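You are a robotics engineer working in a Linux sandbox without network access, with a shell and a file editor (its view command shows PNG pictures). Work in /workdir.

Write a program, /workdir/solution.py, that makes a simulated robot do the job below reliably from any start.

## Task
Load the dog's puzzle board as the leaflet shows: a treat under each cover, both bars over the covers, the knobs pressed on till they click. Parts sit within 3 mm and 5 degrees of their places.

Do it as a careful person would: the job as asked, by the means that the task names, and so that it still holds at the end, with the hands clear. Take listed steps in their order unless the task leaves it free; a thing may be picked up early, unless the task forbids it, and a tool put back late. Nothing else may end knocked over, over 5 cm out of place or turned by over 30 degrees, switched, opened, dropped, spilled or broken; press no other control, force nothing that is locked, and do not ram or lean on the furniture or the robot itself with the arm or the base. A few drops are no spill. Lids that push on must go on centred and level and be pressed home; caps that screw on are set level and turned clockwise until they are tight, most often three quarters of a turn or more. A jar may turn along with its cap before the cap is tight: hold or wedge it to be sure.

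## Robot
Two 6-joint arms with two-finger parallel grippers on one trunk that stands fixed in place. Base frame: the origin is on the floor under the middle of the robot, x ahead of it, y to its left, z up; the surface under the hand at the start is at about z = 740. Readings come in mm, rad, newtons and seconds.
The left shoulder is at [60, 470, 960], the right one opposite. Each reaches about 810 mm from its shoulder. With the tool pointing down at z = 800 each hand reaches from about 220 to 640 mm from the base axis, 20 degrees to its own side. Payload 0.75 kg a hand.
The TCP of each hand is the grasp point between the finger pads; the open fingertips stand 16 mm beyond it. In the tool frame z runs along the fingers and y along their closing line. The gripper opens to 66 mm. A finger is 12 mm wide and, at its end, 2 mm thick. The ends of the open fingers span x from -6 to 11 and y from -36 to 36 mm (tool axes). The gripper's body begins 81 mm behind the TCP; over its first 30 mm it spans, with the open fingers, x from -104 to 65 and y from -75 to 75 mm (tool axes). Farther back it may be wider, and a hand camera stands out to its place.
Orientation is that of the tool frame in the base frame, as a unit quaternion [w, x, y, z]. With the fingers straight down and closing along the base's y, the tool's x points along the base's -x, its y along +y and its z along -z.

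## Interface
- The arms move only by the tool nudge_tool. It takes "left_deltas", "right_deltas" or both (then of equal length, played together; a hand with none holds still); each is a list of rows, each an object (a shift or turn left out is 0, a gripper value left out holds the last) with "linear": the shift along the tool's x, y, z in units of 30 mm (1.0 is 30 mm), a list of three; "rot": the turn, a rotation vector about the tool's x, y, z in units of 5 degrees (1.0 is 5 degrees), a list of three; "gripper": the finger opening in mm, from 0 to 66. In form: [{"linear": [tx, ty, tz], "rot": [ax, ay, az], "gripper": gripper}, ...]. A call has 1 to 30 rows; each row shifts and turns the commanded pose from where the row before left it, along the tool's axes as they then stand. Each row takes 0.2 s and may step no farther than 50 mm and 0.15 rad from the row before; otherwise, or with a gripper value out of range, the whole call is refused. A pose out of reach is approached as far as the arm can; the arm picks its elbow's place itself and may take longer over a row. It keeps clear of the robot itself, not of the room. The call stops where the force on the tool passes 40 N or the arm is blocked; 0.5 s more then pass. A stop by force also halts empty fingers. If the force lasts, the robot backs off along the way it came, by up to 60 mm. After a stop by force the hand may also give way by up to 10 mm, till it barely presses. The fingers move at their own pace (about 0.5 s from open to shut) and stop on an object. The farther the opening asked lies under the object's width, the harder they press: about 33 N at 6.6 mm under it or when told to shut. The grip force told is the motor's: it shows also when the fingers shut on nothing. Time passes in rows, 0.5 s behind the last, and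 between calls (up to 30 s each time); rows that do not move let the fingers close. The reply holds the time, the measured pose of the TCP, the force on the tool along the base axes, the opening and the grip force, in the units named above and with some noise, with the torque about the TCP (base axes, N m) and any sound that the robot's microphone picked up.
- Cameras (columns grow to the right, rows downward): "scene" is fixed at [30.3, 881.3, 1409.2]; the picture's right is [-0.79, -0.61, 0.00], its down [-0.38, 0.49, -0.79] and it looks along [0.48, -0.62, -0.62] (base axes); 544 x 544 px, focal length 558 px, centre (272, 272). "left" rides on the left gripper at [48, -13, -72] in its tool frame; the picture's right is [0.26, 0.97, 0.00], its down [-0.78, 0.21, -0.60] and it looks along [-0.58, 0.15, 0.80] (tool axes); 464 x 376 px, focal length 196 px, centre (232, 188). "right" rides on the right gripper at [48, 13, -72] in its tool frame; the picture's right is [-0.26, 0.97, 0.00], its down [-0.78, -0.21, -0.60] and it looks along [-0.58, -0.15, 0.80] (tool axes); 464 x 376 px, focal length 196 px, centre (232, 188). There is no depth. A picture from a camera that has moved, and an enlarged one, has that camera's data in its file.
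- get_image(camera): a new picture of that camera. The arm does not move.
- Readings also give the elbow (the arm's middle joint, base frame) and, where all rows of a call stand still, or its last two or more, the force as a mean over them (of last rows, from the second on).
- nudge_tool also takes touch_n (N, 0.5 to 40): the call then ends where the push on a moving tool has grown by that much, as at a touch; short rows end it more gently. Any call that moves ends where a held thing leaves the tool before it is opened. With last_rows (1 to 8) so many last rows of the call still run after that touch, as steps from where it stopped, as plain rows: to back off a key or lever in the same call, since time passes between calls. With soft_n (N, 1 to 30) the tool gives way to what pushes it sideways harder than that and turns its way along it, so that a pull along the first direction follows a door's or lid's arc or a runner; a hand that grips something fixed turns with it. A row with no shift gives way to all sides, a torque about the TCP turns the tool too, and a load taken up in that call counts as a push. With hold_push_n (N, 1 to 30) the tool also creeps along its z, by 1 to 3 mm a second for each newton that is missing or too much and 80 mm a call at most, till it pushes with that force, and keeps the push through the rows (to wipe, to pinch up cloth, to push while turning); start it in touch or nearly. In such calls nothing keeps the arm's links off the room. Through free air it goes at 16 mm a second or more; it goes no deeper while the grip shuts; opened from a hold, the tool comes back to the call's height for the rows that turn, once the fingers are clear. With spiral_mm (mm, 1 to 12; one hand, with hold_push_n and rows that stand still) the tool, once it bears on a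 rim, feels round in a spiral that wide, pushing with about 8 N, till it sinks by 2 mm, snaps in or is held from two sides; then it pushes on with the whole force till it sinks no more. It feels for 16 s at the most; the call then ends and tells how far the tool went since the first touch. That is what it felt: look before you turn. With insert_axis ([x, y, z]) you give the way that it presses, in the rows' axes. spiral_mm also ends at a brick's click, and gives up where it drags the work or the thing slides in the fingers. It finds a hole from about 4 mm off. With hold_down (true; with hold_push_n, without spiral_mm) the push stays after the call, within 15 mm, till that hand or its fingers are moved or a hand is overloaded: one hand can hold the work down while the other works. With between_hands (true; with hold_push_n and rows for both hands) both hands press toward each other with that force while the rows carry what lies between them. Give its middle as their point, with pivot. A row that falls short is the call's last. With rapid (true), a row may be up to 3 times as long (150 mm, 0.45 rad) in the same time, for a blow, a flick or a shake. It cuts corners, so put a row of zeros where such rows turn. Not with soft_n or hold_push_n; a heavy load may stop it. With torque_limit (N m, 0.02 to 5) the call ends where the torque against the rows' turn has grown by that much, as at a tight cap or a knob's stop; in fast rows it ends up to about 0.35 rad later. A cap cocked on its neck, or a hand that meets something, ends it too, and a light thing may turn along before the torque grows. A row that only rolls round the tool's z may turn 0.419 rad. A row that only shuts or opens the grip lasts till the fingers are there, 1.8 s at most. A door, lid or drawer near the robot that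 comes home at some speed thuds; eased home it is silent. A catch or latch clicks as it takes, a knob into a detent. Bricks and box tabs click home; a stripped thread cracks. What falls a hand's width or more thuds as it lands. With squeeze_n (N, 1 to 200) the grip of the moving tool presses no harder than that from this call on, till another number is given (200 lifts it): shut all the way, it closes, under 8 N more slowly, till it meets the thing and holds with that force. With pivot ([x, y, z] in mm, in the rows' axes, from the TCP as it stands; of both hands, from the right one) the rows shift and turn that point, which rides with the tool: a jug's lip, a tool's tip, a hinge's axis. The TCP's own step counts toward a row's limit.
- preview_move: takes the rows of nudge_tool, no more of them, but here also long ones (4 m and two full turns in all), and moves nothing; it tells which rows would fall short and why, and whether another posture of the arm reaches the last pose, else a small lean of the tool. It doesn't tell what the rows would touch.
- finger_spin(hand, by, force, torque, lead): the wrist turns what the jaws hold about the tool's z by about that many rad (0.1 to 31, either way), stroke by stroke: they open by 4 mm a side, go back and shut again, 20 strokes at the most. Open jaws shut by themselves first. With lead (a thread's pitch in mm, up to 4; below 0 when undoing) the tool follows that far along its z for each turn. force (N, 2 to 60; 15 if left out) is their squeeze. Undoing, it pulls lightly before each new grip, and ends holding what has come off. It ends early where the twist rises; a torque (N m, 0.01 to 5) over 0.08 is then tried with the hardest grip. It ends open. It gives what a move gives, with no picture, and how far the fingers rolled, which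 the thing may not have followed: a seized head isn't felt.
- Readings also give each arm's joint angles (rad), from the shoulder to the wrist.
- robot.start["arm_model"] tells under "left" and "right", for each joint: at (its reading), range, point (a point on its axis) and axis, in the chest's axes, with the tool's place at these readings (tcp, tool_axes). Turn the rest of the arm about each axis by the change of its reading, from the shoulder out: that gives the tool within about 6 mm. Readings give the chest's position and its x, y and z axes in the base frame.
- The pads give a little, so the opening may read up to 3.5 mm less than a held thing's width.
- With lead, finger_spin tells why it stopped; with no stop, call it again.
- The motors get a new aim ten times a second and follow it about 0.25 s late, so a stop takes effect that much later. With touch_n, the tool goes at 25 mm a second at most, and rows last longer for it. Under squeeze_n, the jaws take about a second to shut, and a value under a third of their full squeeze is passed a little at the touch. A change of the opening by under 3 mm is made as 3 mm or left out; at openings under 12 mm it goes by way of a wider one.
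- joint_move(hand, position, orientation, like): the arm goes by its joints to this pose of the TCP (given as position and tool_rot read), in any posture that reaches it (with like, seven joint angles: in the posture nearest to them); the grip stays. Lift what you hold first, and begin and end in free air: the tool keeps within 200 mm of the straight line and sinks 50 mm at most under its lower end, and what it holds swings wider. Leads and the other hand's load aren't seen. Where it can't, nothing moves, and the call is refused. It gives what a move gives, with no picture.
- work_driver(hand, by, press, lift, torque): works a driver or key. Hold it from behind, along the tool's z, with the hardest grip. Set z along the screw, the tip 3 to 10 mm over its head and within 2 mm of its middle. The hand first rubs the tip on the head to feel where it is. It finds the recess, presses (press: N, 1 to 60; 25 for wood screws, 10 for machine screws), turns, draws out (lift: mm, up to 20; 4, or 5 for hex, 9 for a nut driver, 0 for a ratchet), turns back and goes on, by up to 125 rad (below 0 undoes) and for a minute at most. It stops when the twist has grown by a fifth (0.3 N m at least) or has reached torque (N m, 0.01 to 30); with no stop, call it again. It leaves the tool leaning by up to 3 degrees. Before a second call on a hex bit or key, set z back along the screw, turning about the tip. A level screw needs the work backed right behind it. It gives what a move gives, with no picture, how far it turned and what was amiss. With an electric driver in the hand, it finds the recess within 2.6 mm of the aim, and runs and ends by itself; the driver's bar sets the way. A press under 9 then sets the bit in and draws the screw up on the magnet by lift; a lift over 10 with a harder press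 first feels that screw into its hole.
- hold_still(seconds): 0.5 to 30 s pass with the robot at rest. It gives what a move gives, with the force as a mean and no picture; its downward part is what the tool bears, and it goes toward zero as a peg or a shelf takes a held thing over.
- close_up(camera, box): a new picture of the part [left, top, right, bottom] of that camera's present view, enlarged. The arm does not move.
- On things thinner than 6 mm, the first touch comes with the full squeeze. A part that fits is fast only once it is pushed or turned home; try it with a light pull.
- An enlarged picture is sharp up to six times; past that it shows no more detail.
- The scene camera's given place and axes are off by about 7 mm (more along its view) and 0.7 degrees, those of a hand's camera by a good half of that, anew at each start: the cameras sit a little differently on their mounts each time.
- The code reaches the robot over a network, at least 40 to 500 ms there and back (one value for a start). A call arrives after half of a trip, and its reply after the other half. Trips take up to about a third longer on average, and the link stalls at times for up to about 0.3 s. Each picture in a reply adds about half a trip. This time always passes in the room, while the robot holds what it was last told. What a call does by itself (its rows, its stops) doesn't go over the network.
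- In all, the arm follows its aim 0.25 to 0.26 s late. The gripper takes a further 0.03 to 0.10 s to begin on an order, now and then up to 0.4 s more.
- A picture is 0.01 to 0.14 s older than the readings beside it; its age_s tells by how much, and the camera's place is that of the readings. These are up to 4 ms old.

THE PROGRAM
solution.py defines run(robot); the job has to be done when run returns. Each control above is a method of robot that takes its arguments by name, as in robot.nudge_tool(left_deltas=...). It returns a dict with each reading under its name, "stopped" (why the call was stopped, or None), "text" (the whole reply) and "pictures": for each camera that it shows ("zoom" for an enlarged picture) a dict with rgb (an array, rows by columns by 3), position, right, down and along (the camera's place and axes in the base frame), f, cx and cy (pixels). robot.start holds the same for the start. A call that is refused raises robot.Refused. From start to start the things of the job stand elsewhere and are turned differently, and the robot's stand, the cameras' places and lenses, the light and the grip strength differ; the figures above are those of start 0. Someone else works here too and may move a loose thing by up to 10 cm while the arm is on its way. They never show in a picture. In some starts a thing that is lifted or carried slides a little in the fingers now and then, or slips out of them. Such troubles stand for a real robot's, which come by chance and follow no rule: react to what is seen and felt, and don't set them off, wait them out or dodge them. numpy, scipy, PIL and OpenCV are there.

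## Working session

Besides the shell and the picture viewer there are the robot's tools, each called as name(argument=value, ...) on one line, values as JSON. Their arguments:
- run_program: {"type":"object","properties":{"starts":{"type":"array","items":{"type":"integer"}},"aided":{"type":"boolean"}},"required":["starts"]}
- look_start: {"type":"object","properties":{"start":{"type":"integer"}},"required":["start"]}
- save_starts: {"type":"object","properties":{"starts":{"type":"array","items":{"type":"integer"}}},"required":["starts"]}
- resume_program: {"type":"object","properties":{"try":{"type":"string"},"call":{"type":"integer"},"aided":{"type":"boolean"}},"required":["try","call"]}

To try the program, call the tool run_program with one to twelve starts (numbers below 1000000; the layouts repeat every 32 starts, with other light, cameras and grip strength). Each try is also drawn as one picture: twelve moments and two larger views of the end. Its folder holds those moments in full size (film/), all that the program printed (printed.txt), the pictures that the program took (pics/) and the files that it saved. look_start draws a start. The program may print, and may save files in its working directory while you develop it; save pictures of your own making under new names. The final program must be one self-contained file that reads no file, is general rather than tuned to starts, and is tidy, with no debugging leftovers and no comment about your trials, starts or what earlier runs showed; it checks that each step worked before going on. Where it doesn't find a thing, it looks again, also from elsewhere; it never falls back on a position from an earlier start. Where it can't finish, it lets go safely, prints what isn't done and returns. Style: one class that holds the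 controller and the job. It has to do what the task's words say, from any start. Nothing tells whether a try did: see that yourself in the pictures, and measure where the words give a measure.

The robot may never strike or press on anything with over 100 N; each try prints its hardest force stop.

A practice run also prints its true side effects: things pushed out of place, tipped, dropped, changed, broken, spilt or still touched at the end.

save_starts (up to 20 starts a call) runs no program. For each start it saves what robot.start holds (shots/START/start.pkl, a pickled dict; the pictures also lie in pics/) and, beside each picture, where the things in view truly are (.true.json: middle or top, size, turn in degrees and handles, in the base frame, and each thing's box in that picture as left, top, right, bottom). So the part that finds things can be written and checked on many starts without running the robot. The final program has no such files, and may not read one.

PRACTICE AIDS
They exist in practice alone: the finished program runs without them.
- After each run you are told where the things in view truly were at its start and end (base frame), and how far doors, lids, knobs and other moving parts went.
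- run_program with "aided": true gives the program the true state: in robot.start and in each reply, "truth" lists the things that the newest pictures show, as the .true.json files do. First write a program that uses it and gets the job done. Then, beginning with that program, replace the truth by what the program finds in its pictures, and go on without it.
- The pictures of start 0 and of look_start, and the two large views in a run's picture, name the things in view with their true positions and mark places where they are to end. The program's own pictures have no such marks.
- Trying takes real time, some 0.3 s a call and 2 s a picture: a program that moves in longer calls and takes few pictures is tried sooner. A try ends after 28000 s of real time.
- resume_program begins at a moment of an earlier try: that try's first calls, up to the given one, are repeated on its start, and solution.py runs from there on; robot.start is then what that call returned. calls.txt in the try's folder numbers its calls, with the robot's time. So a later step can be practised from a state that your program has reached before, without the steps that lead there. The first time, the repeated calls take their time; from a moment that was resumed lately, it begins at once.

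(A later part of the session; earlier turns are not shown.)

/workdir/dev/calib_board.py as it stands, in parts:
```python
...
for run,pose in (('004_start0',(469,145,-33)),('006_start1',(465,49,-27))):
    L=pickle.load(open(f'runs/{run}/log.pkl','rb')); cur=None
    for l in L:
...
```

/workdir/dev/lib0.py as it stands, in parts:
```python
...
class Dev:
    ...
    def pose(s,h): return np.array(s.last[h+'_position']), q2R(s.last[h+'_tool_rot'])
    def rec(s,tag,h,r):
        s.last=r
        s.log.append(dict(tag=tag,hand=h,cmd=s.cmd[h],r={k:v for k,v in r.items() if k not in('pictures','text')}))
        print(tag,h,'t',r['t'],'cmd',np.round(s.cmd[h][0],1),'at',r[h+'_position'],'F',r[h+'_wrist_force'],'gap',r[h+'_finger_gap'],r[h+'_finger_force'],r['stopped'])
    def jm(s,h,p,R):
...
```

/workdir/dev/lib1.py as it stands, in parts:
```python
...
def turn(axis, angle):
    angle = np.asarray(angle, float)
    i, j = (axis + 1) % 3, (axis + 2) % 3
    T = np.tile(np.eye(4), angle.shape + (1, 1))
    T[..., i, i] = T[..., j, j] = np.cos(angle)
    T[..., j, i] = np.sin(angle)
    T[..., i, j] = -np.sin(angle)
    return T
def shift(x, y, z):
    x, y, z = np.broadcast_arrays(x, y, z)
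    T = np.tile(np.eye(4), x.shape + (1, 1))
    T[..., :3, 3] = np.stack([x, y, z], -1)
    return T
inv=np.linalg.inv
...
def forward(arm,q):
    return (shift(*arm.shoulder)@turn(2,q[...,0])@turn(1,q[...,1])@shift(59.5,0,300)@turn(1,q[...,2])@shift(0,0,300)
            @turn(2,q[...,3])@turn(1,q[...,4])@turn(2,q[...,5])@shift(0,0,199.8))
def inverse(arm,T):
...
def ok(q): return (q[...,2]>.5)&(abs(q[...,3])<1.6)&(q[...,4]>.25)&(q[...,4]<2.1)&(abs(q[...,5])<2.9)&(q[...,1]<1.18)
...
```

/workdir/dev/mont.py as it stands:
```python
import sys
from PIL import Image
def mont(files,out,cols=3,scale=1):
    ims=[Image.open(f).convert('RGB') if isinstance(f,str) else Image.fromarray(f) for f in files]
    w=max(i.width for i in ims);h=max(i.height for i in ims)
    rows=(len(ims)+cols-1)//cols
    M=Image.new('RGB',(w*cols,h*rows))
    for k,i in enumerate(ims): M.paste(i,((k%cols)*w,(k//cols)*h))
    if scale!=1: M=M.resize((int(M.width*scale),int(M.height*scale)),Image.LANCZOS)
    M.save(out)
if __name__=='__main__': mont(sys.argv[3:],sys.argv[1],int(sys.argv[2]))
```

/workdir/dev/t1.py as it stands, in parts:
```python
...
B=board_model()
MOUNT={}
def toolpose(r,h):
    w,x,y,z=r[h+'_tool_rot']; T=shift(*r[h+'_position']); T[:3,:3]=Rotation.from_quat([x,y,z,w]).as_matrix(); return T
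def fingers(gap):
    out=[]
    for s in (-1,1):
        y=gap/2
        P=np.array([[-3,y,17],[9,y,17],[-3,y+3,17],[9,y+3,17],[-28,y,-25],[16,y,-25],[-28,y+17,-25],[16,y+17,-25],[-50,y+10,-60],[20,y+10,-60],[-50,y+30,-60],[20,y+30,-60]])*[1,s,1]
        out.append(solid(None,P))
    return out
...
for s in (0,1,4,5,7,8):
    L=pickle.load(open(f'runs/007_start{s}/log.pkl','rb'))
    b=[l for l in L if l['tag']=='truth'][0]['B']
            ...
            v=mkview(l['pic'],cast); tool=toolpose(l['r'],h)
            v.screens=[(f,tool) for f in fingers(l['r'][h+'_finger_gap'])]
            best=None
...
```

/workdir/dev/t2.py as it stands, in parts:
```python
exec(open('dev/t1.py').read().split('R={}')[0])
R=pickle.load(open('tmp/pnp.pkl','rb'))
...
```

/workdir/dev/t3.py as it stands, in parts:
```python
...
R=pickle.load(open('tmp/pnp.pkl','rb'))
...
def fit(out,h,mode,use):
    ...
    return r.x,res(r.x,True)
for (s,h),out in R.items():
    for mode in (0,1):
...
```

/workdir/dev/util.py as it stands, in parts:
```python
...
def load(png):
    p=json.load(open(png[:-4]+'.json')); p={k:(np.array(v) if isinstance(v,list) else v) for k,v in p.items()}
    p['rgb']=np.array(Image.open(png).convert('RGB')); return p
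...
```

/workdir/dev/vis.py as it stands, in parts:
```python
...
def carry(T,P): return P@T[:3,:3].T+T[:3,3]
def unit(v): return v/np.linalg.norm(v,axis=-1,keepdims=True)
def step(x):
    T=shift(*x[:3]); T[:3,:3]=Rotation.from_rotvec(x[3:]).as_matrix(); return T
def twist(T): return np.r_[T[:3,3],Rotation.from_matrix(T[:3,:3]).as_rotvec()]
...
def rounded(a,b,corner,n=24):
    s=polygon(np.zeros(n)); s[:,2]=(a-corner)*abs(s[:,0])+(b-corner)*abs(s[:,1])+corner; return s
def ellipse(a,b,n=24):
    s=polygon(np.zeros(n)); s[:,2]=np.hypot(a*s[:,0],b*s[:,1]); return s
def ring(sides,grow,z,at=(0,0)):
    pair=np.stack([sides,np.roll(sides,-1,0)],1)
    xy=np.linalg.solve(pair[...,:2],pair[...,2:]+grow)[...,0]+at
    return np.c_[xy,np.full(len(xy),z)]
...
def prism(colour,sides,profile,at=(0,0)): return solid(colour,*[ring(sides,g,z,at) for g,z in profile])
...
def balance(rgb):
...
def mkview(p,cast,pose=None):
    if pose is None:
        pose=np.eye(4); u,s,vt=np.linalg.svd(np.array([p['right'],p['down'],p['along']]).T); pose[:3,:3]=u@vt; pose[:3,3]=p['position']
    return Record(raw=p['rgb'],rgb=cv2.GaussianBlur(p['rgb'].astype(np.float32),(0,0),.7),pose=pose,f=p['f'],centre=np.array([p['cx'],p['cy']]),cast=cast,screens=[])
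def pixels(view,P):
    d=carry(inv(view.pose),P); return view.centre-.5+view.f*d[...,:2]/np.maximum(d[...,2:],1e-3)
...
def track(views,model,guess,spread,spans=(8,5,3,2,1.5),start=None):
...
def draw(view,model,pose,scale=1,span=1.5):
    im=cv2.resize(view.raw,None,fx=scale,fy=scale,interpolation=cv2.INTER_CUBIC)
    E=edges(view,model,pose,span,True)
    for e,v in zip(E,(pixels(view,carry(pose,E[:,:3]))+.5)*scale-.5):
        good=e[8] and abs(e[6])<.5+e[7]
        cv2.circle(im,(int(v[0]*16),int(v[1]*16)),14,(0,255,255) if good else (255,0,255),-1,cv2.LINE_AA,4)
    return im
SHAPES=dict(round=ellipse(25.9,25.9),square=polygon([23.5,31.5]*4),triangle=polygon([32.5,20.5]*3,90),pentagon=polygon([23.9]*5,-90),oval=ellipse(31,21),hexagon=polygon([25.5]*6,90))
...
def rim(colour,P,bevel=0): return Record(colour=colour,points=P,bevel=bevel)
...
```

View /workdir/tmp/a.png

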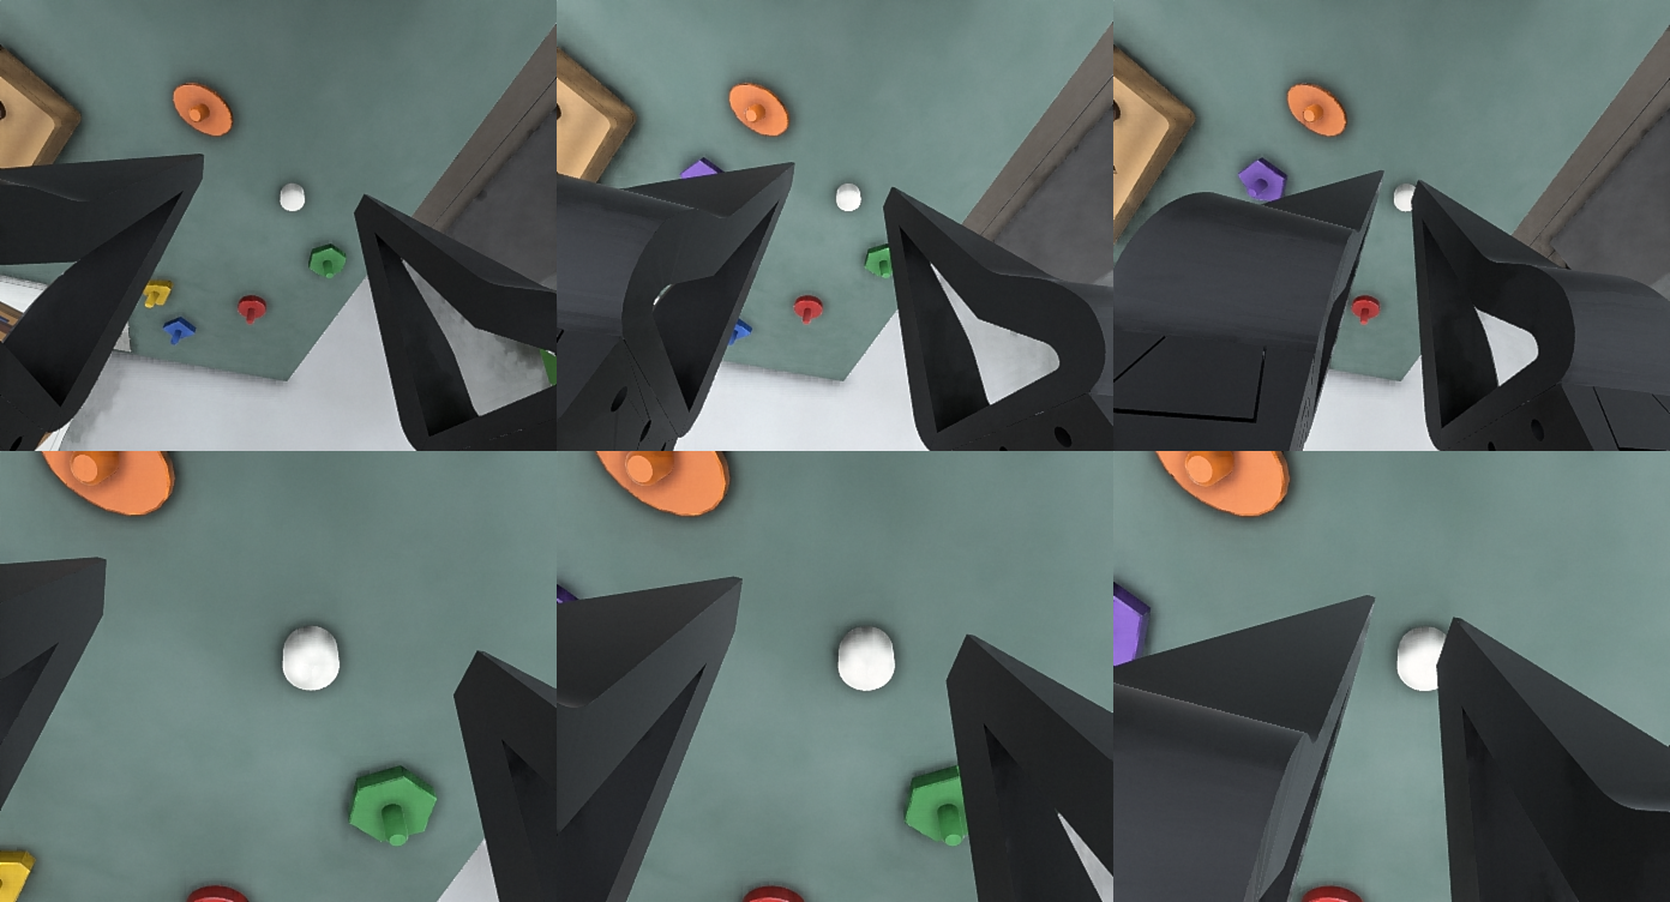

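```bash
cd /workdir; cat > dev/t4.py <<'EOF'
exec(open('dev/t3.py').read().split('for (s,h),out')[0])
exec(open('dev/t1.py').read().split('R={}')[0].split('MOUNT={}')[1])
data=[]; HE={}
for (s,h),out in R.items():
    x,e=fit(out,h,0,np.arange(len(out))); HE[s,h]=x
    L=pickle.load(open(f'runs/007_start{s}/log.pkl','rb'))
    for l in L:
        if l['tag']=='pic' and l['name']=='finger' and l['cam']==h and l['box'] is not None:
            v=mkview(l['pic'],np.zeros(2)); m=inv(toolpose(l['r'],h))@v.pose; v.pose=step(x[10:16])@m
            data.append(((s,h),v,l['r'][h+'_finger_gap']))
keys=list(HE)
names='a b t zt c d w e dy'.split(); g0=np.array([-2,9,2,16,-26,16,17,16,0.])
def pts(g,gap):
    a,b,t,zt,c,d,w,e,dy=g; out=[]
    for s in(-1,1):
        y=gap/2+dy
        V=np.array([[d,y+w,-25],[b,y+t,zt],[b,y,zt],[a,y,zt],[c,y,-25]])*[1,s,1]
        for i,(lo,hi,n) in zip((0,2,3),((.35,.95,14),(.25,.75,6),(.05,.6,14))):
            tt=np.linspace(lo,hi,n)[:,None]; out.append(np.c_[V[i]*(1-tt)+V[i+1]*tt,np.tile(V[i+1]-V[i],(n,1))*s])
    return np.vstack(out)
def meas(v,gap,g,x,span):
    A=pts(g,gap); P=A[:,:3]+x; eye=v.pose[:3,3]; N=unit(np.cross(P-eye,A[:,3:])); s=np.linspace(-span,span,61)
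    uv=pixels(v,P[:,None]+s[None,:,None]*N[:,None]).astype(np.float32)
    C=cv2.remap(v.rgb,uv[...,0],uv[...,1],cv2.INTER_LINEAR,borderMode=cv2.BORDER_REPLICATE)
    G=np.gradient(np.minimum(C.max(2),125),axis=1); k=G.argmax(1); ok=(G.max(1)>span*1.2)&(uv.min((1,2))>0)&(uv[...,0].max(1)<463)&(uv[...,1].max(1)<375)
    if gap<30: ok[14:20]=False if v.pose[1,3]<0 else ok[14:20]; ok[48:54]=False if v.pose[1,3]>0 else ok[48:54]
    return ok,N,((P+s[k][:,None]*N)*N).sum(1)
g=g0.copy(); X=np.zeros((len(keys),3))
for span in(6,4,3,2,1.5,1.5):
    M=[meas(v,gap,g,X[keys.index(k)],span) for k,v,gap in data]
    def f(z):
        Y=z[9:].reshape(-1,3)
        return np.concatenate([(((pts(z[:9],gap)[:,:3]+Y[keys.index(k)])*N).sum(1)-d)[ok] for (k,v,gap),(ok,N,d) in zip(data,M)]+[Y.ravel()*.1,(z[:9]-g0)*.01])
    r=least_squares(f,np.r_[g,X.ravel()],loss='cauchy',f_scale=span/8); g=r.x[:9]; X=r.x[9:].reshape(-1,3)
    print(dict(zip(names,g.round(2).tolist())),np.median(abs(r.fun)))
for k,x in zip(keys,X): print(k,x,np.degrees(HE[k][7:10]))
ims=[]
for k,v,gap in data[:6]:
    im=v.raw.copy()
    for u in pixels(v,pts(g,gap)[:,:3]+X[keys.index(k)]): cv2.circle(im,(int(u[0]*16),int(u[1]*16)),14,(0,255,255),-1,cv2.LINE_AA,4)
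    ims.append(im)
mont(ims,'tmp/a.png',3)
EOF
python dev/t4.py
```

```text
{'a': -3.96, 'b': 6.97, 't': -0.86, 'zt': 20.97, 'c': -3.88, 'd': 16.41, 'w': 17.92, 'e': 16.0, 'dy': 1.63} 0.22873170338785798
{'a': -3.1, 'b': 7.28, 't': 0.63, 'zt': 18.86, 'c': -9.04, 'd': 16.75, 'w': 18.53, 'e': 16.0, 'dy': 0.87} 0.15162754436261494
{'a': -3.25, 'b': 7.44, 't': 0.14, 'zt': 19.06, 'c': -10.07, 'd': 16.57, 'w': 18.86, 'e': 16.0, 'dy': 0.93} 0.1435342771423742
{'a': -3.16, 'b': 7.55, 't': 0.12, 'zt': 18.9, 'c': -10.11, 'd': 16.55, 'w': 18.96, 'e': 16.0, 'dy': 0.89} 0.1253107149719419
{'a': -3.07, 'b': 7.57, 't': 0.3, 'zt': 18.77, 'c': -10.1, 'd': 16.55, 'w': 19.0, 'e': 16.0, 'dy': 0.84} 0.11891962980211979
{'a': -3.07, 'b': 7.58, 't': 0.28, 'zt': 18.76, 'c': -10.09, 'd': 16.53, 'w': 19.07, 'e': 16.0, 'dy': 0.84} 0.11734390969985142
(0, 'left') [ 0.63  0.34 -0.52] [-1.95  0.58 -1.04]
(0, 'right') [ 0.37 -0.32 -0.38] [ 0.43 -0.42  1.17]
(1, 'left') [ 0.43 -0.14 -0.45] [ 1.63  0.1  -1.8 ]
(1, 'right') [-0.77 -1.1   1.17] [-2.72  0.03  1.56]
(4, 'left') [ 0.91 -0.03 -0.01] [-0.25  0.41 -3.59]
(4, 'right') [-0.52 -0.95  0.36] [ 3.65  1.33 -0.59]
(5, 'left') [ 0.11 -0.75  1.18] [ 0.79  1.56 -3.12]
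(5, 'right') [-0.23  0.41  0.4 ] [ 0.92 -0.6   2.52]
(7, 'left') [-0.03 -0.42 -0.01] [ 1.87  0.45 -0.65]
(7, 'right') [-0.9  -0.09  0.08] [ 2.72  1.77 -2.62]
(8, 'left') [-0.56  0.75 -1.69] [-4.83 -2.35 -0.54]
(8, 'right') [ 0.62  0.89 -0.26] [ 0.56 -1.71  2.97]
```

View /workdir/tmp/a.png

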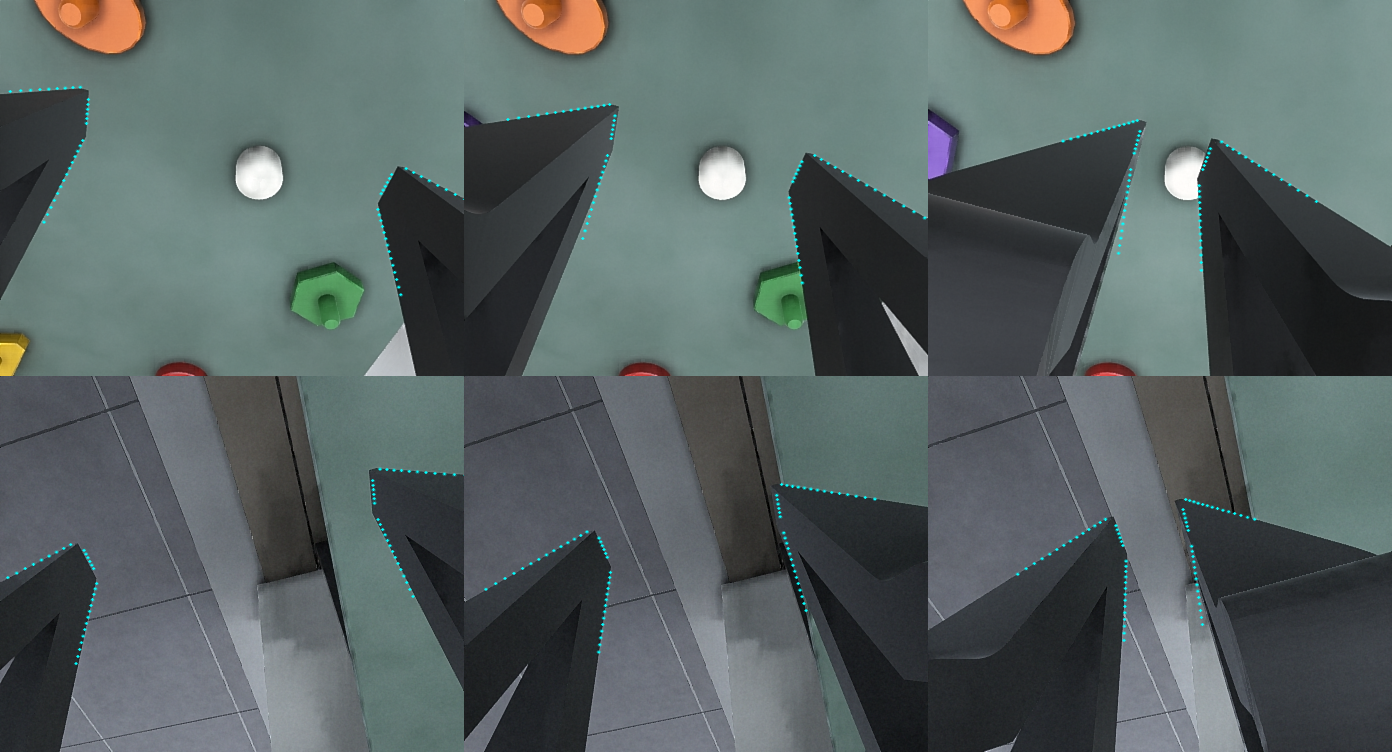

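```bash
cd /workdir; cat > dev/t5.py <<'EOF'
import sys; sys.path.insert(0,'dev')
from vis import *
from scipy.optimize import least_squares
R=pickle.load(open('tmp/pnp.pkl','rb'))
ARM={h:Record(shoulder=np.array([60,470*s,960.])) for h,s in(('left',1),('right',-1))}
def axes(a,q):
    F=[shift(*a.shoulder)]; F.append(F[-1]@turn(2,q[0])); F.append(F[-1]@turn(1,q[1])@shift(59.5,0,300)); F.append(F[-1]@turn(1,q[2])@shift(0,0,300)); F.append(F[-1]@turn(2,q[3])); F.append(F[-1]@turn(1,q[4]))
    return [(f[:3,3],f[:3,k]) for f,k in zip(F,(2,1,1,2,1,2))]
def fit(out,h,mode):
    a=ARM[h]; Q=np.array([inverse(a,o['tool']) for o in out]); M=[inv(o['tool'])@o['cam'] for o in out]
    B0=out[0]['fit']; yaw=np.arctan2(B0[1,0],B0[0,0]); B0=shift(B0[0,3],B0[1,3],779)@turn(2,yaw)
    tau=np.array([[np.cross(carry(o['tool'],np.array([-15,0,-110.]))-p,[0,0,-1])@ax/100 for p,ax in axes(a,q)] for q,o in zip(Q,out)])
    W=[np.linalg.inv(np.linalg.cholesky(np.linalg.inv(o['info'])+np.diag(np.r_[[.3]*3,[.001]*3]**2))) for o in out]
    def res(x,full=False):
        Bw=B0@shift(x[0],x[1],x[2])@turn(2,x[3]); r=[];e=[]; y=x[16:]
        for q,m,o,t,w in zip(Q,M,out,tau,W):
            qq=q+x[4:10]; G=np.eye(4); A=np.eye(4)
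            if mode=='elastic': qq=qq+y*t
            if mode=='lash': qq=qq+y*np.tanh(t/.05)
            if mode=='scale': qq=qq+y*q
            if mode=='bent': G=shift(0,0,-199.8)@step(np.r_[0,0,0,y[:2],0])@shift(0,0,199.8)
            if mode=='base': A=shift(*a.shoulder)@step(np.r_[0,0,0,y[:2],0])@shift(*-a.shoulder)
            cam=A@forward(a,qq)@G@step(x[10:16])@m
            if mode=='wristworld':
                T=forward(a,qq); c=T[:3,3]-199.8*T[:3,2]; cam=shift(*c)@step(np.r_[0,0,0,y[:3]])@shift(*-c)@cam
            d=twist(inv(inv(o['cam'])@o['fit'])@inv(cam)@Bw)
            r.append(w@d)
            E=(Bw@inv(o['fit'])@o['cam']@inv(m)); P=cam@inv(m); e.append(np.r_[E[:3,3]-P[:3,3],np.degrees(twist(E@inv(P))[3:])])
        if full: return np.array(e)
        return np.r_[np.array(r).ravel(),x[2]/2,x[4:10]/.03,x[10:13]/3,x[13:16]/.005,x[16:]/.02]
    r=least_squares(res,np.zeros(22),x_scale='jac')
    return r.x,res(r.x,True),2*r.cost
for mode in ('none','elastic','lash','scale','bent','base','wristworld'):
    C=[fit(out,h,mode) for (s,h),out in R.items()]
    print(mode,np.array([c[2] for c in C]).round(0),np.mean([c[1].std(0) for c in C],0))
    if mode!='none': print('   ',np.degrees(C[5][0][16:]),np.degrees(C[10][0][16:]),np.degrees(C[9][0][16:]))
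EOF
python dev/t5.py
```

```text
none [21. 20. 49. 78. 34. 86. 30. 23. 41. 74. 83. 40.] [0.3  0.31 0.31 0.1  0.09 0.05]
elastic [18. 19. 41. 59. 30. 70. 29. 22. 38. 59. 80. 37.] [0.28 0.3  0.28 0.09 0.08 0.04]
    [-0.    0.03 -0.62 -0.04  0.32 -0.05] [-0.   -0.03  0.12 -0.11 -0.2   0.01] [ 0.    0.13 -0.26 -0.    0.15 -0.02]
lash [20. 19. 47. 71. 32. 78. 30. 23. 41. 63. 81. 40.] [0.3  0.3  0.31 0.1  0.09 0.05]
    [ 0.   -0.12 -0.05 -0.07 -0.03 -0.24] [ 0.   -0.09 -0.01 -0.02 -0.03  0.11] [ 0.   -0.01 -0.06 -0.08 -0.08  0.21]
scale [16. 18. 38. 60. 26. 80. 29. 21. 35. 57. 77. 33.] [0.28 0.31 0.27 0.09 0.09 0.04]
    [-0.12  0.04  0.    0.14 -0.02 -0.02] [-0.05 -0.07  0.01  0.04  0.23 -0.01] [-0.58 -0.03 -0.04 -0.05  0.09  0.  ]
bent [20. 17. 48. 78. 31. 85. 27. 22. 40. 74. 83. 35.] [0.3  0.31 0.31 0.1  0.09 0.05]
    [-0.16  0.14  0.    0.    0.    0.  ] [-0.02 -0.11  0.    0.    0.    0.  ] [-0.02  0.07  0.    0.    0.    0.  ]
base [20. 19. 47. 60. 31. 24. 27. 20. 30. 44. 41. 40.] [0.25 0.28 0.26 0.09 0.08 0.04]
    [0.76 0.05 0.   0.   0.   0.  ] [-0.1   0.45  0.    0.    0.    0.  ] [ 0.6  -0.06  0.    0.    0.    0.  ]
wristworld [19. 19. 46. 69. 33. 52. 26. 22. 33. 40. 63. 40.] [0.27 0.3  0.31 0.09 0.08 0.04]
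    [0.53 0.1  0.03 0.   0.   0.  ] [-0.47  0.35  0.33  0.    0.    0.  ] [ 0.46  0.15 -0.13  0.    0.    0.  ]
```

```bash
cd /workdir; cat > dev/t6.py <<'EOF'
exec(open('dev/t5.py').read().split("for mode in (")[0])
for (s,h),out in R.items():
    x,e,c=fit(out,h,'base'); r=out[0]['r']
    B0=out[0]['fit']; yaw=np.arctan2(B0[1,0],B0[0,0]); B=shift(B0[0,3],B0[1,3],779)@turn(2,yaw)@shift(*x[:3])@turn(2,x[3])
    print(s,h,np.degrees(x[16:18]),np.degrees(x[4:10]),x[10:13],B[:3,3],np.degrees(yaw+x[3]).round(2),r['chest position'],e.std(0))
    if c>42: print(e)
EOF
python dev/t6.py; python -c "
import pickle,numpy as np
for s in (0,1,4,8):
    d=pickle.load(open(f'/workdir/shots/{s}/start.pkl','rb')); print(d['chest position'],d['chest axes'],d['arm_model']['left']['point'][1])"
```

```text
0 left [-0.05 -0.03] [ 0.   -0.08  0.11 -1.93  0.58 -1.03] [-2.54 -1.42  1.87] [463.28 139.63 780.26] -33.6 [-0.2, -0.1, 960.0] [0.19 0.3  0.17 0.09 0.04 0.04]
0 right [ 0.12 -0.05] [ 0.    0.23 -0.04  0.42 -0.43  1.19] [ 0.09  1.42 -3.57] [469.26 145.94 778.78] -32.96 [-0.2, -0.1, 960.0] [0.21 0.18 0.16 0.05 0.04 0.04]
1 left [0.27 0.25] [ 0.   -0.34 -0.01  1.61  0.12 -1.83] [ 0.83 -0.6  -4.53] [466.85  54.41 779.56] -25.99 [0.1, 0.0, 959.7] [0.18 0.48 0.33 0.17 0.08 0.05]
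[[-0.05  0.34 -0.55 -0.16  0.04  0.03]
 [-0.13 -0.01  0.    0.14 -0.06 -0.05]
 [-0.23 -0.27  0.31  0.16 -0.09 -0.07]
 [-0.15 -0.81  0.06  0.34 -0.09  0.  ]
 [ 0.22 -0.2  -0.09  0.11 -0.04 -0.04]
 [ 0.09 -0.43 -0.09  0.16 -0.01 -0.01]
 [ 0.11 -0.32  0.02  0.19 -0.01 -0.01]
 [-0.    0.21  0.52 -0.18  0.12  0.05]
 [-0.18  0.35 -0.82 -0.09 -0.14  0.11]
 [-0.5  -0.15 -0.22  0.06 -0.18  0.04]
 [-0.38 -0.43  0.07  0.09 -0.1   0.04]
 [ 0.05 -0.36 -0.07  0.08 -0.01 -0.02]
 [-0.03 -0.43  0.16  0.08 -0.02  0.05]
 [-0.04 -0.19  0.18  0.05 -0.01  0.  ]
 [-0.27 -0.09  0.2   0.04 -0.07 -0.02]
 [-0.15 -0.06  0.26 -0.02  0.07 -0.03]
 [ 0.02 -0.58 -0.09  0.11  0.14  0.06]
 [ 0.21  0.96 -0.06 -0.33  0.12  0.06]
 [ 0.07 -1.43 -0.71  0.42 -0.03 -0.11]]
1 right [ 0.06 -0.5 ] [-0.    0.43  0.62 -2.46 -0.02  1.82] [-3.24  1.15 -4.14] [469.22  41.39 776.9 ] -27.36 [0.1, 0.0, 959.7] [0.35 0.29 0.44 0.12 0.08 0.07]
[[-0.22 -0.37 -0.22  0.13 -0.09 -0.04]
 [-0.11 -0.29  0.09  0.16  0.03 -0.06]
 [-0.04 -0.36  1.02  0.3  -0.09 -0.04]
 [-0.37 -0.22  0.19  0.14 -0.03 -0.06]
 [-0.33 -0.79 -0.01  0.27  0.04 -0.14]
 [ 0.14  0.1   0.14  0.06  0.07 -0.08]
 [-0.28 -0.84  0.03  0.36 -0.09 -0.02]
 [ 0.34 -0.31 -0.39  0.09  0.05 -0.02]
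 [-0.35 -0.06 -0.58 -0.02 -0.04 -0.02]
 [ 0.46  0.09  0.46 -0.08  0.12  0.07]
 [ 0.39  0.12 -0.02 -0.04 -0.02  0.06]
 [ 0.4  -0.14 -0.26  0.    0.01  0.07]
 [ 0.57  0.01 -0.46  0.01  0.03  0.09]
 [ 0.41  0.05  0.14 -0.03  0.07  0.05]
 [ 0.56 -0.21 -0.03 -0.    0.04  0.14]
 [-0.19  0.07 -0.99  0.04 -0.15  0.02]
 [ 0.05 -0.28  0.22 -0.01  0.03  0.04]
 [-0.46  0.1  -0.76  0.12 -0.13 -0.02]
 [-0.3   0.24 -0.27  0.03 -0.17  0.1 ]]
4 left [0.44 0.18] [-0.   -0.57 -0.15 -0.32  0.45 -3.59] [0.86 1.15 1.34] [396.88  -9.67 780.02] 107.32 [0.0, -0.1, 960.0] [0.25 0.34 0.28 0.1  0.1  0.03]
4 right [0.76 0.05] [ 0.    0.3  -0.18  3.31  1.28 -0.73] [ 0.76 -2.72 -0.07] [386.14  -0.05 780.57] 108.48 [0.0, -0.1, 960.0] [0.25 0.33 0.18 0.09 0.07 0.04]
5 left [ 0.08 -0.11] [ 0.    0.03  0.23  0.69  1.57 -3.17] [-1.83  0.32 -3.75] [446.19 -31.46 779.39] -75.61 [-0.0, 0.1, 959.9] [0.21 0.14 0.25 0.04 0.1  0.03]
5 right [0.24 0.01] [ 0.   -0.04  0.    0.8  -0.66  2.42] [-4.82 -1.03  2.5 ] [452.04 -29.6  779.94] -75.58 [-0.0, 0.1, 959.9] [0.15 0.12 0.2  0.04 0.07 0.04]
7 left [ 0.08 -0.27] [-0.    0.3   0.01  1.67  0.44 -0.68] [-4.79 -3.61  1.47] [467.64 -21.4  779.74] 0.97 [-0.0, 0.1, 960.0] [0.25 0.36 0.25 0.13 0.08 0.03]
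7 right [ 0.6  -0.06] [-0.    0.66 -0.38  2.51  1.71 -2.88] [-0.61  0.08  0.94] [454.22 -17.59 778.81] 1.33 [-0.0, 0.1, 960.0] [0.26 0.32 0.41 0.1  0.06 0.04]
[[-0.28  0.27  0.31  0.09 -0.    0.01]
 [-0.11  0.1   0.32 -0.07  0.02  0.04]
 [ 0.07  0.05  0.73 -0.06  0.    0.04]
 [-0.1   0.01  0.33 -0.05 -0.04  0.01]
 [-0.27  0.08  0.23 -0.05 -0.05  0.04]
 [-0.16 -0.08  0.25 -0.06 -0.    0.05]
 [-0.14 -0.18  0.34 -0.11 -0.02  0.01]
 [ 0.03 -0.47  0.22  0.1   0.04 -0.01]
 [-0.04  0.32  0.06 -0.05 -0.02 -0.02]
 [-0.3  -0.09 -0.5   0.02 -0.09 -0.03]
 [-0.06 -0.49 -0.3   0.14 -0.08 -0.04]
 [ 0.4  -0.71 -0.62  0.21  0.02 -0.05]
 [ 0.14 -0.2  -0.68  0.01 -0.01 -0.08]
 [ 0.26  0.3  -0.37 -0.02 -0.03 -0.05]
 [ 0.25 -0.14 -0.35  0.05 -0.01 -0.05]
 [ 0.1   0.16  0.49 -0.03  0.04  0.04]
 [ 0.57 -0.26 -0.12  0.07  0.1   0.05]
 [ 0.49  0.07 -0.42  0.11  0.14 -0.03]
 [ 0.43 -0.86 -0.48  0.24  0.16 -0.02]]
8 left [-0.1   0.45] [-0.   -0.48 -0.02 -4.61 -2.35 -0.54] [-7.47  1.42  2.34] [373.77  88.18 780.83] 88.36 [0.0, -0.0, 960.1] [0.43 0.26 0.24 0.06 0.14 0.05]
8 right [-0.02 -0.07] [-0.    0.3  -0.23  0.61 -1.71  2.95] [ 4.24 -1.86 -7.67] [377.89 100.74 778.26] 89.7 [0.0, -0.0, 960.1] [0.3  0.18 0.26 0.05 0.1  0.03]
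[-0.2, -0.1, 960.0] [[1.0, 0.0, 0.0], [0.0, 1.0, 0.0], [0.0, 0.0, 1.0]] [60.0, 470.0, 0.0]
[0.1, 0.0, 959.7] [[1.0, -0.0004, 0.0], [0.0004, 1.0, 0.0], [0.0, 0.0, 1.0]] [60.0, 470.0, 0.0]
[0.0, -0.1, 960.0] [[1.0, 0.0, 0.0], [0.0, 1.0, 0.0], [0.0, 0.0, 1.0]] [60.0, 470.0, 0.0]
[0.0, -0.0, 960.1] [[1.0, 0.0, 0.0], [0.0, 1.0, 0.0], [0.0, 0.0, 1.0]] [60.0, 470.0, 0.0]
```

```bash
cd /workdir; cat > dev/t7.py <<'EOF'
exec(open('dev/t1.py').read().split('R={}')[0])
import json
from scipy.optimize import least_squares
L=pickle.load(open('runs/006_start1/log.pkl','rb')); P=[l for l in L if l['tag']=='pic']
TR=json.load(open('shots/1/pics/000_scene.true.json'))['things']
casts={c:np.median([balance(l['pic']['rgb']) for l in P if l['cam']==c],0) for c in('scene','left','right')}; print(casts)
def cover(k,g):
    th,ct,cb,r,grow,clip=g; S=SHAPES[k].copy()
    if k=='square': S[1::2,2]+=clip
    if k=='triangle': S[0::2,2]+=clip
    return Record(rims=[],pitch=1.5,solids=[prism(k,S,[(grow-cb,0),(grow,cb),(grow,th-ct),(grow-ct,th)]),prism(k,ellipse(r,r,16),[(0,th),(0,35.5),(-1.6,38)])])
def knob(k,g):
    r,h,c,cb=g; return Record(rims=[],pitch=1.5,solids=[prism('white',ellipse(r,r),[(-cb,0),(0,cb),(0,h),(-c,26)])])
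def treat(k,g):
    a,c,cz=g; return Record(rims=[],pitch=1.5,solids=[prism('brown',rounded(a,a,c),[(-cz,0),(0,cz),(0,17-cz),(-cz,17)])])
def bar(k,g):
    h0,h1,h2,h3,r,w,c=g
    return Record(rims=[rim('brown',ring(ellipse(r,r),0,14,(x,0))[::-1]) for x in (h0,h1,h2,h3)],pitch=2,solids=[prism('brown',rounded(135,w,c),[(0,0),(0,14)])])
def fitshape(make,k,g,views,T0s,spread):
    g=np.array(g,float); poses=[]
    for v,T0 in zip(views,T0s):
        best=None
        for t in range(14):
            f=track([v],make(k,g),T0,spread,(14,10,7,5,3,2,1.5),start=T0@step(np.r_[np.random.randn(2)*7,0,0,0,0]*(t>0)))
            if best is None or f.score>best.score: best=f
        poses.append(best.pose)
    def cost(g):
        c=0
        for v,T,T0 in zip(views,poses,T0s):
            f=track([v],make(k,g),T0,spread,(1.5,1.5),start=T); c+=np.mean(np.minimum(abs(f.r),.6)**1.5)
        return c
    for st in (.8,.4,.2,.1):
        for rep in range(2):
            for i in range(len(g)):
                cs=[cost(g+np.eye(len(g))[i]*st*d) if g[i]+st*d>0.05 or k=='bar' or i>3 else 9 for d in(-1,0,1)]; g[i]+=st*(np.argmin(np.array(cs)*[1.01,1,1.01])-1)
        poses=[track([v],make(k,g),T0,spread,(2,1.5),start=T).pose for v,T,T0 in zip(views,poses,T0s)]
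    print(k,g,[round(track([v],make(k,g),T0,spread,(1.5,),start=T).score,2) for v,T,T0 in zip(views,poses,T0s)],flush=True)
    return [draw(v,make(k,g),T)[:376,:464] for v,T in zip(views,poses)]
def vw(l):
    v=mkview(l['pic'],casts[l['cam']])
    if l['cam']!='scene': v.screens=[(f,toolpose(l['r'],l['cam'])) for f in fingers(66)]
    return v
def at(t,dyaw=0,z=740): return shift(t['centre'][0],t['centre'][1],z)@turn(2,np.radians(t['yaw']+dyaw))
if __name__=='__main__':
  ims=[]
  which=sys.argv[1]
  if which=='a':
    for k in ('round','square','triangle','oval','pentagon','hexagon'):
        t=[t for t in TR if t['name']==k+' cover'][0]; V=[vw(l) for l in P if l['name']==k and l['box'] is not None and not(k=='hexagon' and l['cam']=='scene')]
        ims+=fitshape(cover,k,[14,1,1,7,0,0],V,[at(t)]*3,[15,15,2,2,2,10])[-1:]
  else:
    t=[t for t in TR if t['name']=='lock knob'][0]
    ims+=fitshape(knob,'knob',[15,22,3,.5],[vw(l) for l in P if l['name']=='knob' and l['box'] is not None],[at(t)]*3,[15,15,2,1,1,.1])
    bs=[t for t in TR if t['name']=='lock bar']
    V=[vw(l) for l in P if l['name'] in('bar','bar2')]; 
    ims+=fitshape(bar,'bar',[-111,-35,41,111,8,16,5],V[:4],[at(bs[0])]*4,[15,15,3,2,2,3])
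    ims+=fitshape(bar,'bar',[-111,-35,41,111,8,16,5],V[4:],[at(bs[1])]*4,[15,15,3,2,2,3])[1:2]
  mont(ims,f'tmp/{which}.png',3 if which=='a' else 4)
EOF
(python dev/t7.py a > tmp/a.txt 2>&1 &  python dev/t7.py b > tmp/b.txt 2>&1; wait); cat tmp/a.txt tmp/b.txt
```

```text
{'scene': array([ 0.05, -0.12]), 'left': array([ 0.07, -0.04]), 'right': array([ 0.03, -0.01])}
round [13.   1.   1.   6.6  0.   0. ] [np.float64(0.87), np.float64(0.89), np.float64(0.93)]
square [13.6  1.   1.2  6.6 -0.3  0. ] [np.float64(0.96), np.float64(0.96), np.float64(1.0)]
triangle [13.2  1.   1.   6.8  0.   0. ] [np.float64(0.8), np.float64(1.0), np.float64(1.0)]
oval [13.2  1.   1.   6.8 -0.2  0. ] [np.float64(0.81), np.float64(0.81), np.float64(0.78)]
pentagon [12.8  1.   0.9  6.6  0.   0. ] [np.float64(0.8), np.float64(0.96), np.float64(1.0)]
hexagon [13.7  1.9  3.   7.  -0.4  0. ] [np.float64(0.92)]
{'scene': array([ 0.05, -0.12]), 'left': array([ 0.07, -0.04]), 'right': array([ 0.03, -0.01])}
knob [15.  20.6  3.4  2.7] [np.float64(1.0), np.float64(1.0), np.float64(0.91)]
bar [-111.2  -35.8   40.2  111.8    8.8   16.     5.8] [np.float64(0.98), np.float64(0.93), np.float64(0.96), np.float64(0.94)]
bar [-111.   -35.8   40.4  111.     8.3   16.2    5.2] [np.float64(0.97), np.float64(0.95), np.float64(0.99), np.float64(0.98)]
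```

View /workdir/tmp/b.png

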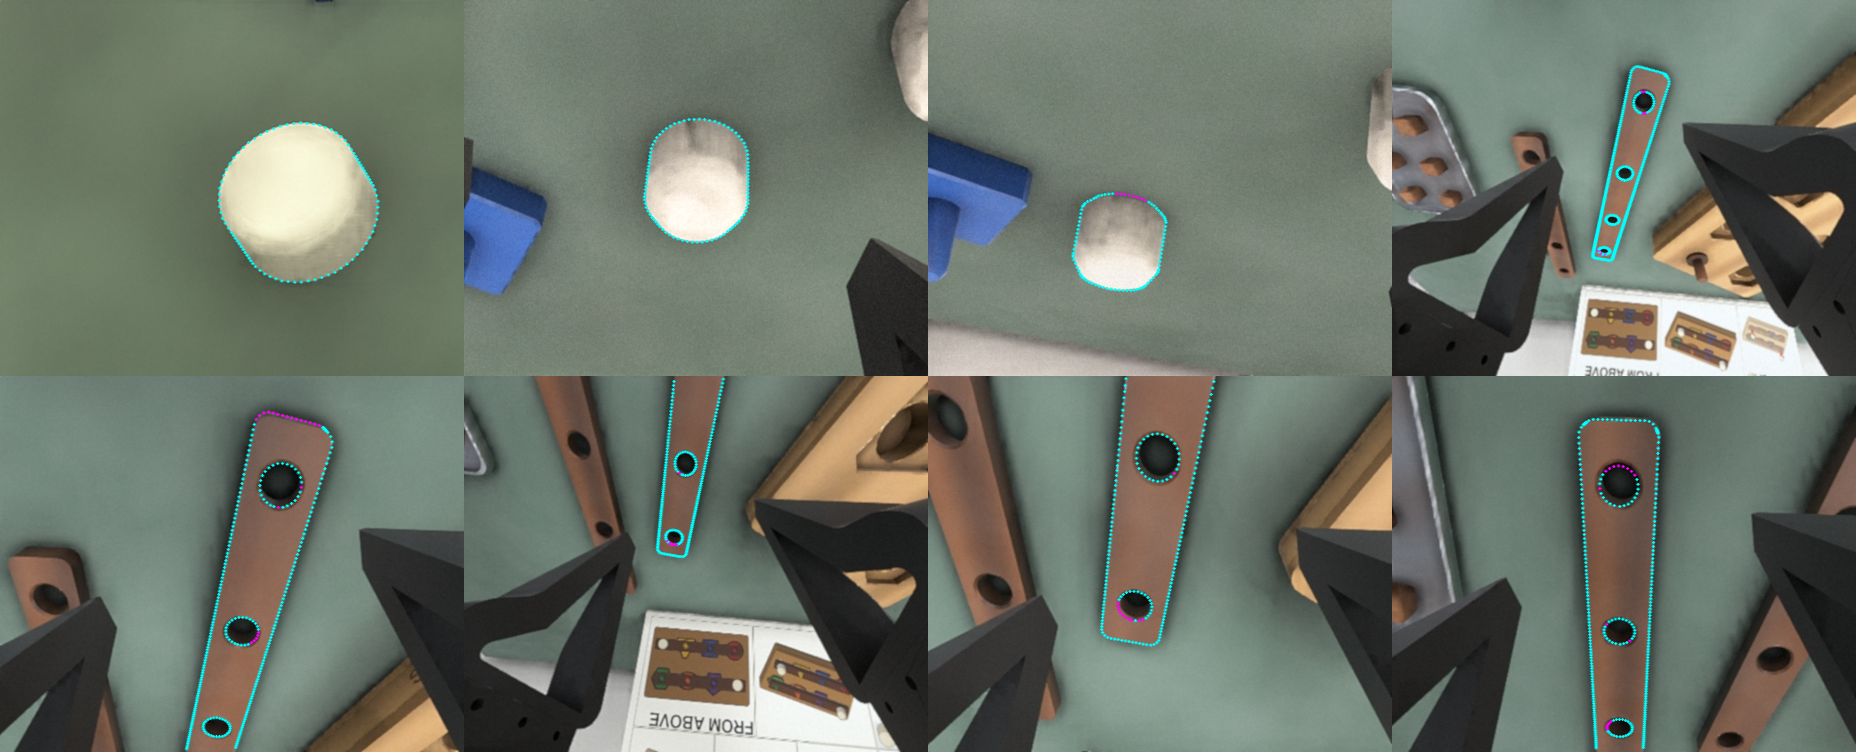

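View /workdir/tmp/a.png

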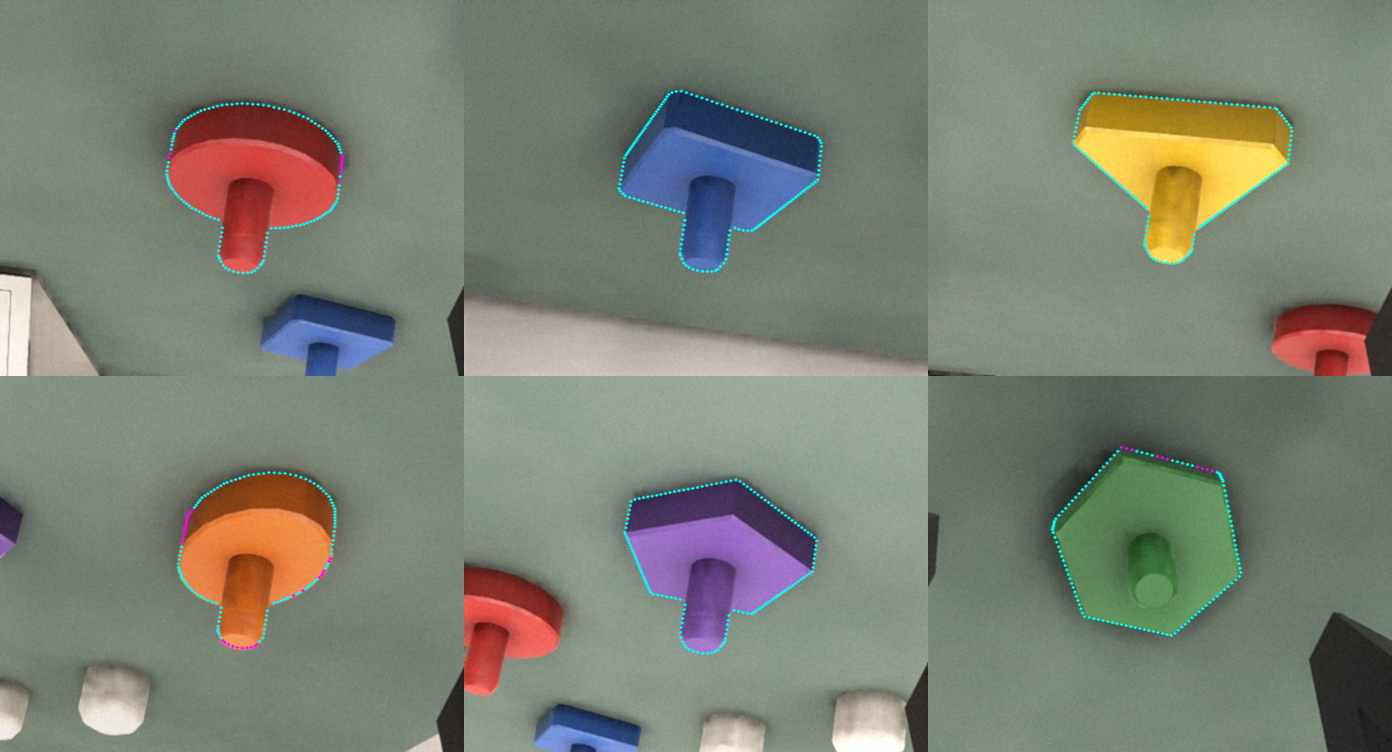

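```bash
cd /workdir; cat > dev/t8.py <<'EOF'
exec(open('dev/t5.py').read().split("def fit(")[0])
import matplotlib; matplotlib.use('Agg'); import matplotlib.pyplot as plt
fig,ax=plt.subplots(2,6,figsize=(20,7))
for run in ('007_start0','007_start4','008_start4','008_start5','009_start5'):
    L=[l for l in pickle.load(open(f'runs/{run}/log.pkl','rb')) if 'aim' in l]
    D=[];TAU=[];G=[]
    for l in L:
        h=l['hand']; a=ARM[h]; r=l['r']; F=np.array(r[h+'_wrist_force']); M=np.array(r[h+'_ft_torque']); p=np.array(r[h+'_position'])
        A=axes(a,l['q'])
        TAU.append([(np.cross((p-c)/1000,F)+M)@z for c,z in A]); D.append(l['aim']-l['q'])
        T=forward(a,l['q']); G.append([np.cross(carry(T,np.array([0,0,-199.8]))-c,[0,0,-1])@z/1000 for c,z in A[:3]]+[np.cross(carry(T,np.array([-15,0,-100.]))-c,[0,0,-1])@z/1000 for c,z in A[3:]])
    D=np.array(D);TAU=np.array(TAU);G=np.array(G)
    out=[]
    for j in range(6):
        X=np.c_[-D[:,j],G[:,j],np.ones(len(D))]; c=np.linalg.lstsq(X,TAU[:,j],rcond=None)[0]; out.append(np.r_[c,np.std(X@c-TAU[:,j])])
        ax[0,j].plot(D[:,j]*1000,TAU[:,j],'.',ms=3); ax[1,j].plot(G[:,j],D[:,j]*1000,'.',ms=3)
    print(run,len(L)); print(np.array(out).T)
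plt.tight_layout(); plt.savefig('tmp/a.png',dpi=80)
EOF
python dev/t8.py
```

```text
Traceback (most recent call last):
  File "/workdir/dev/t8.py", line 2, in <module>
    import matplotlib; matplotlib.use('Agg'); import matplotlib.pyplot as plt
    ^^^^^^^^^^^^^^^^^
ModuleNotFoundError: No module named 'matplotlib'
```

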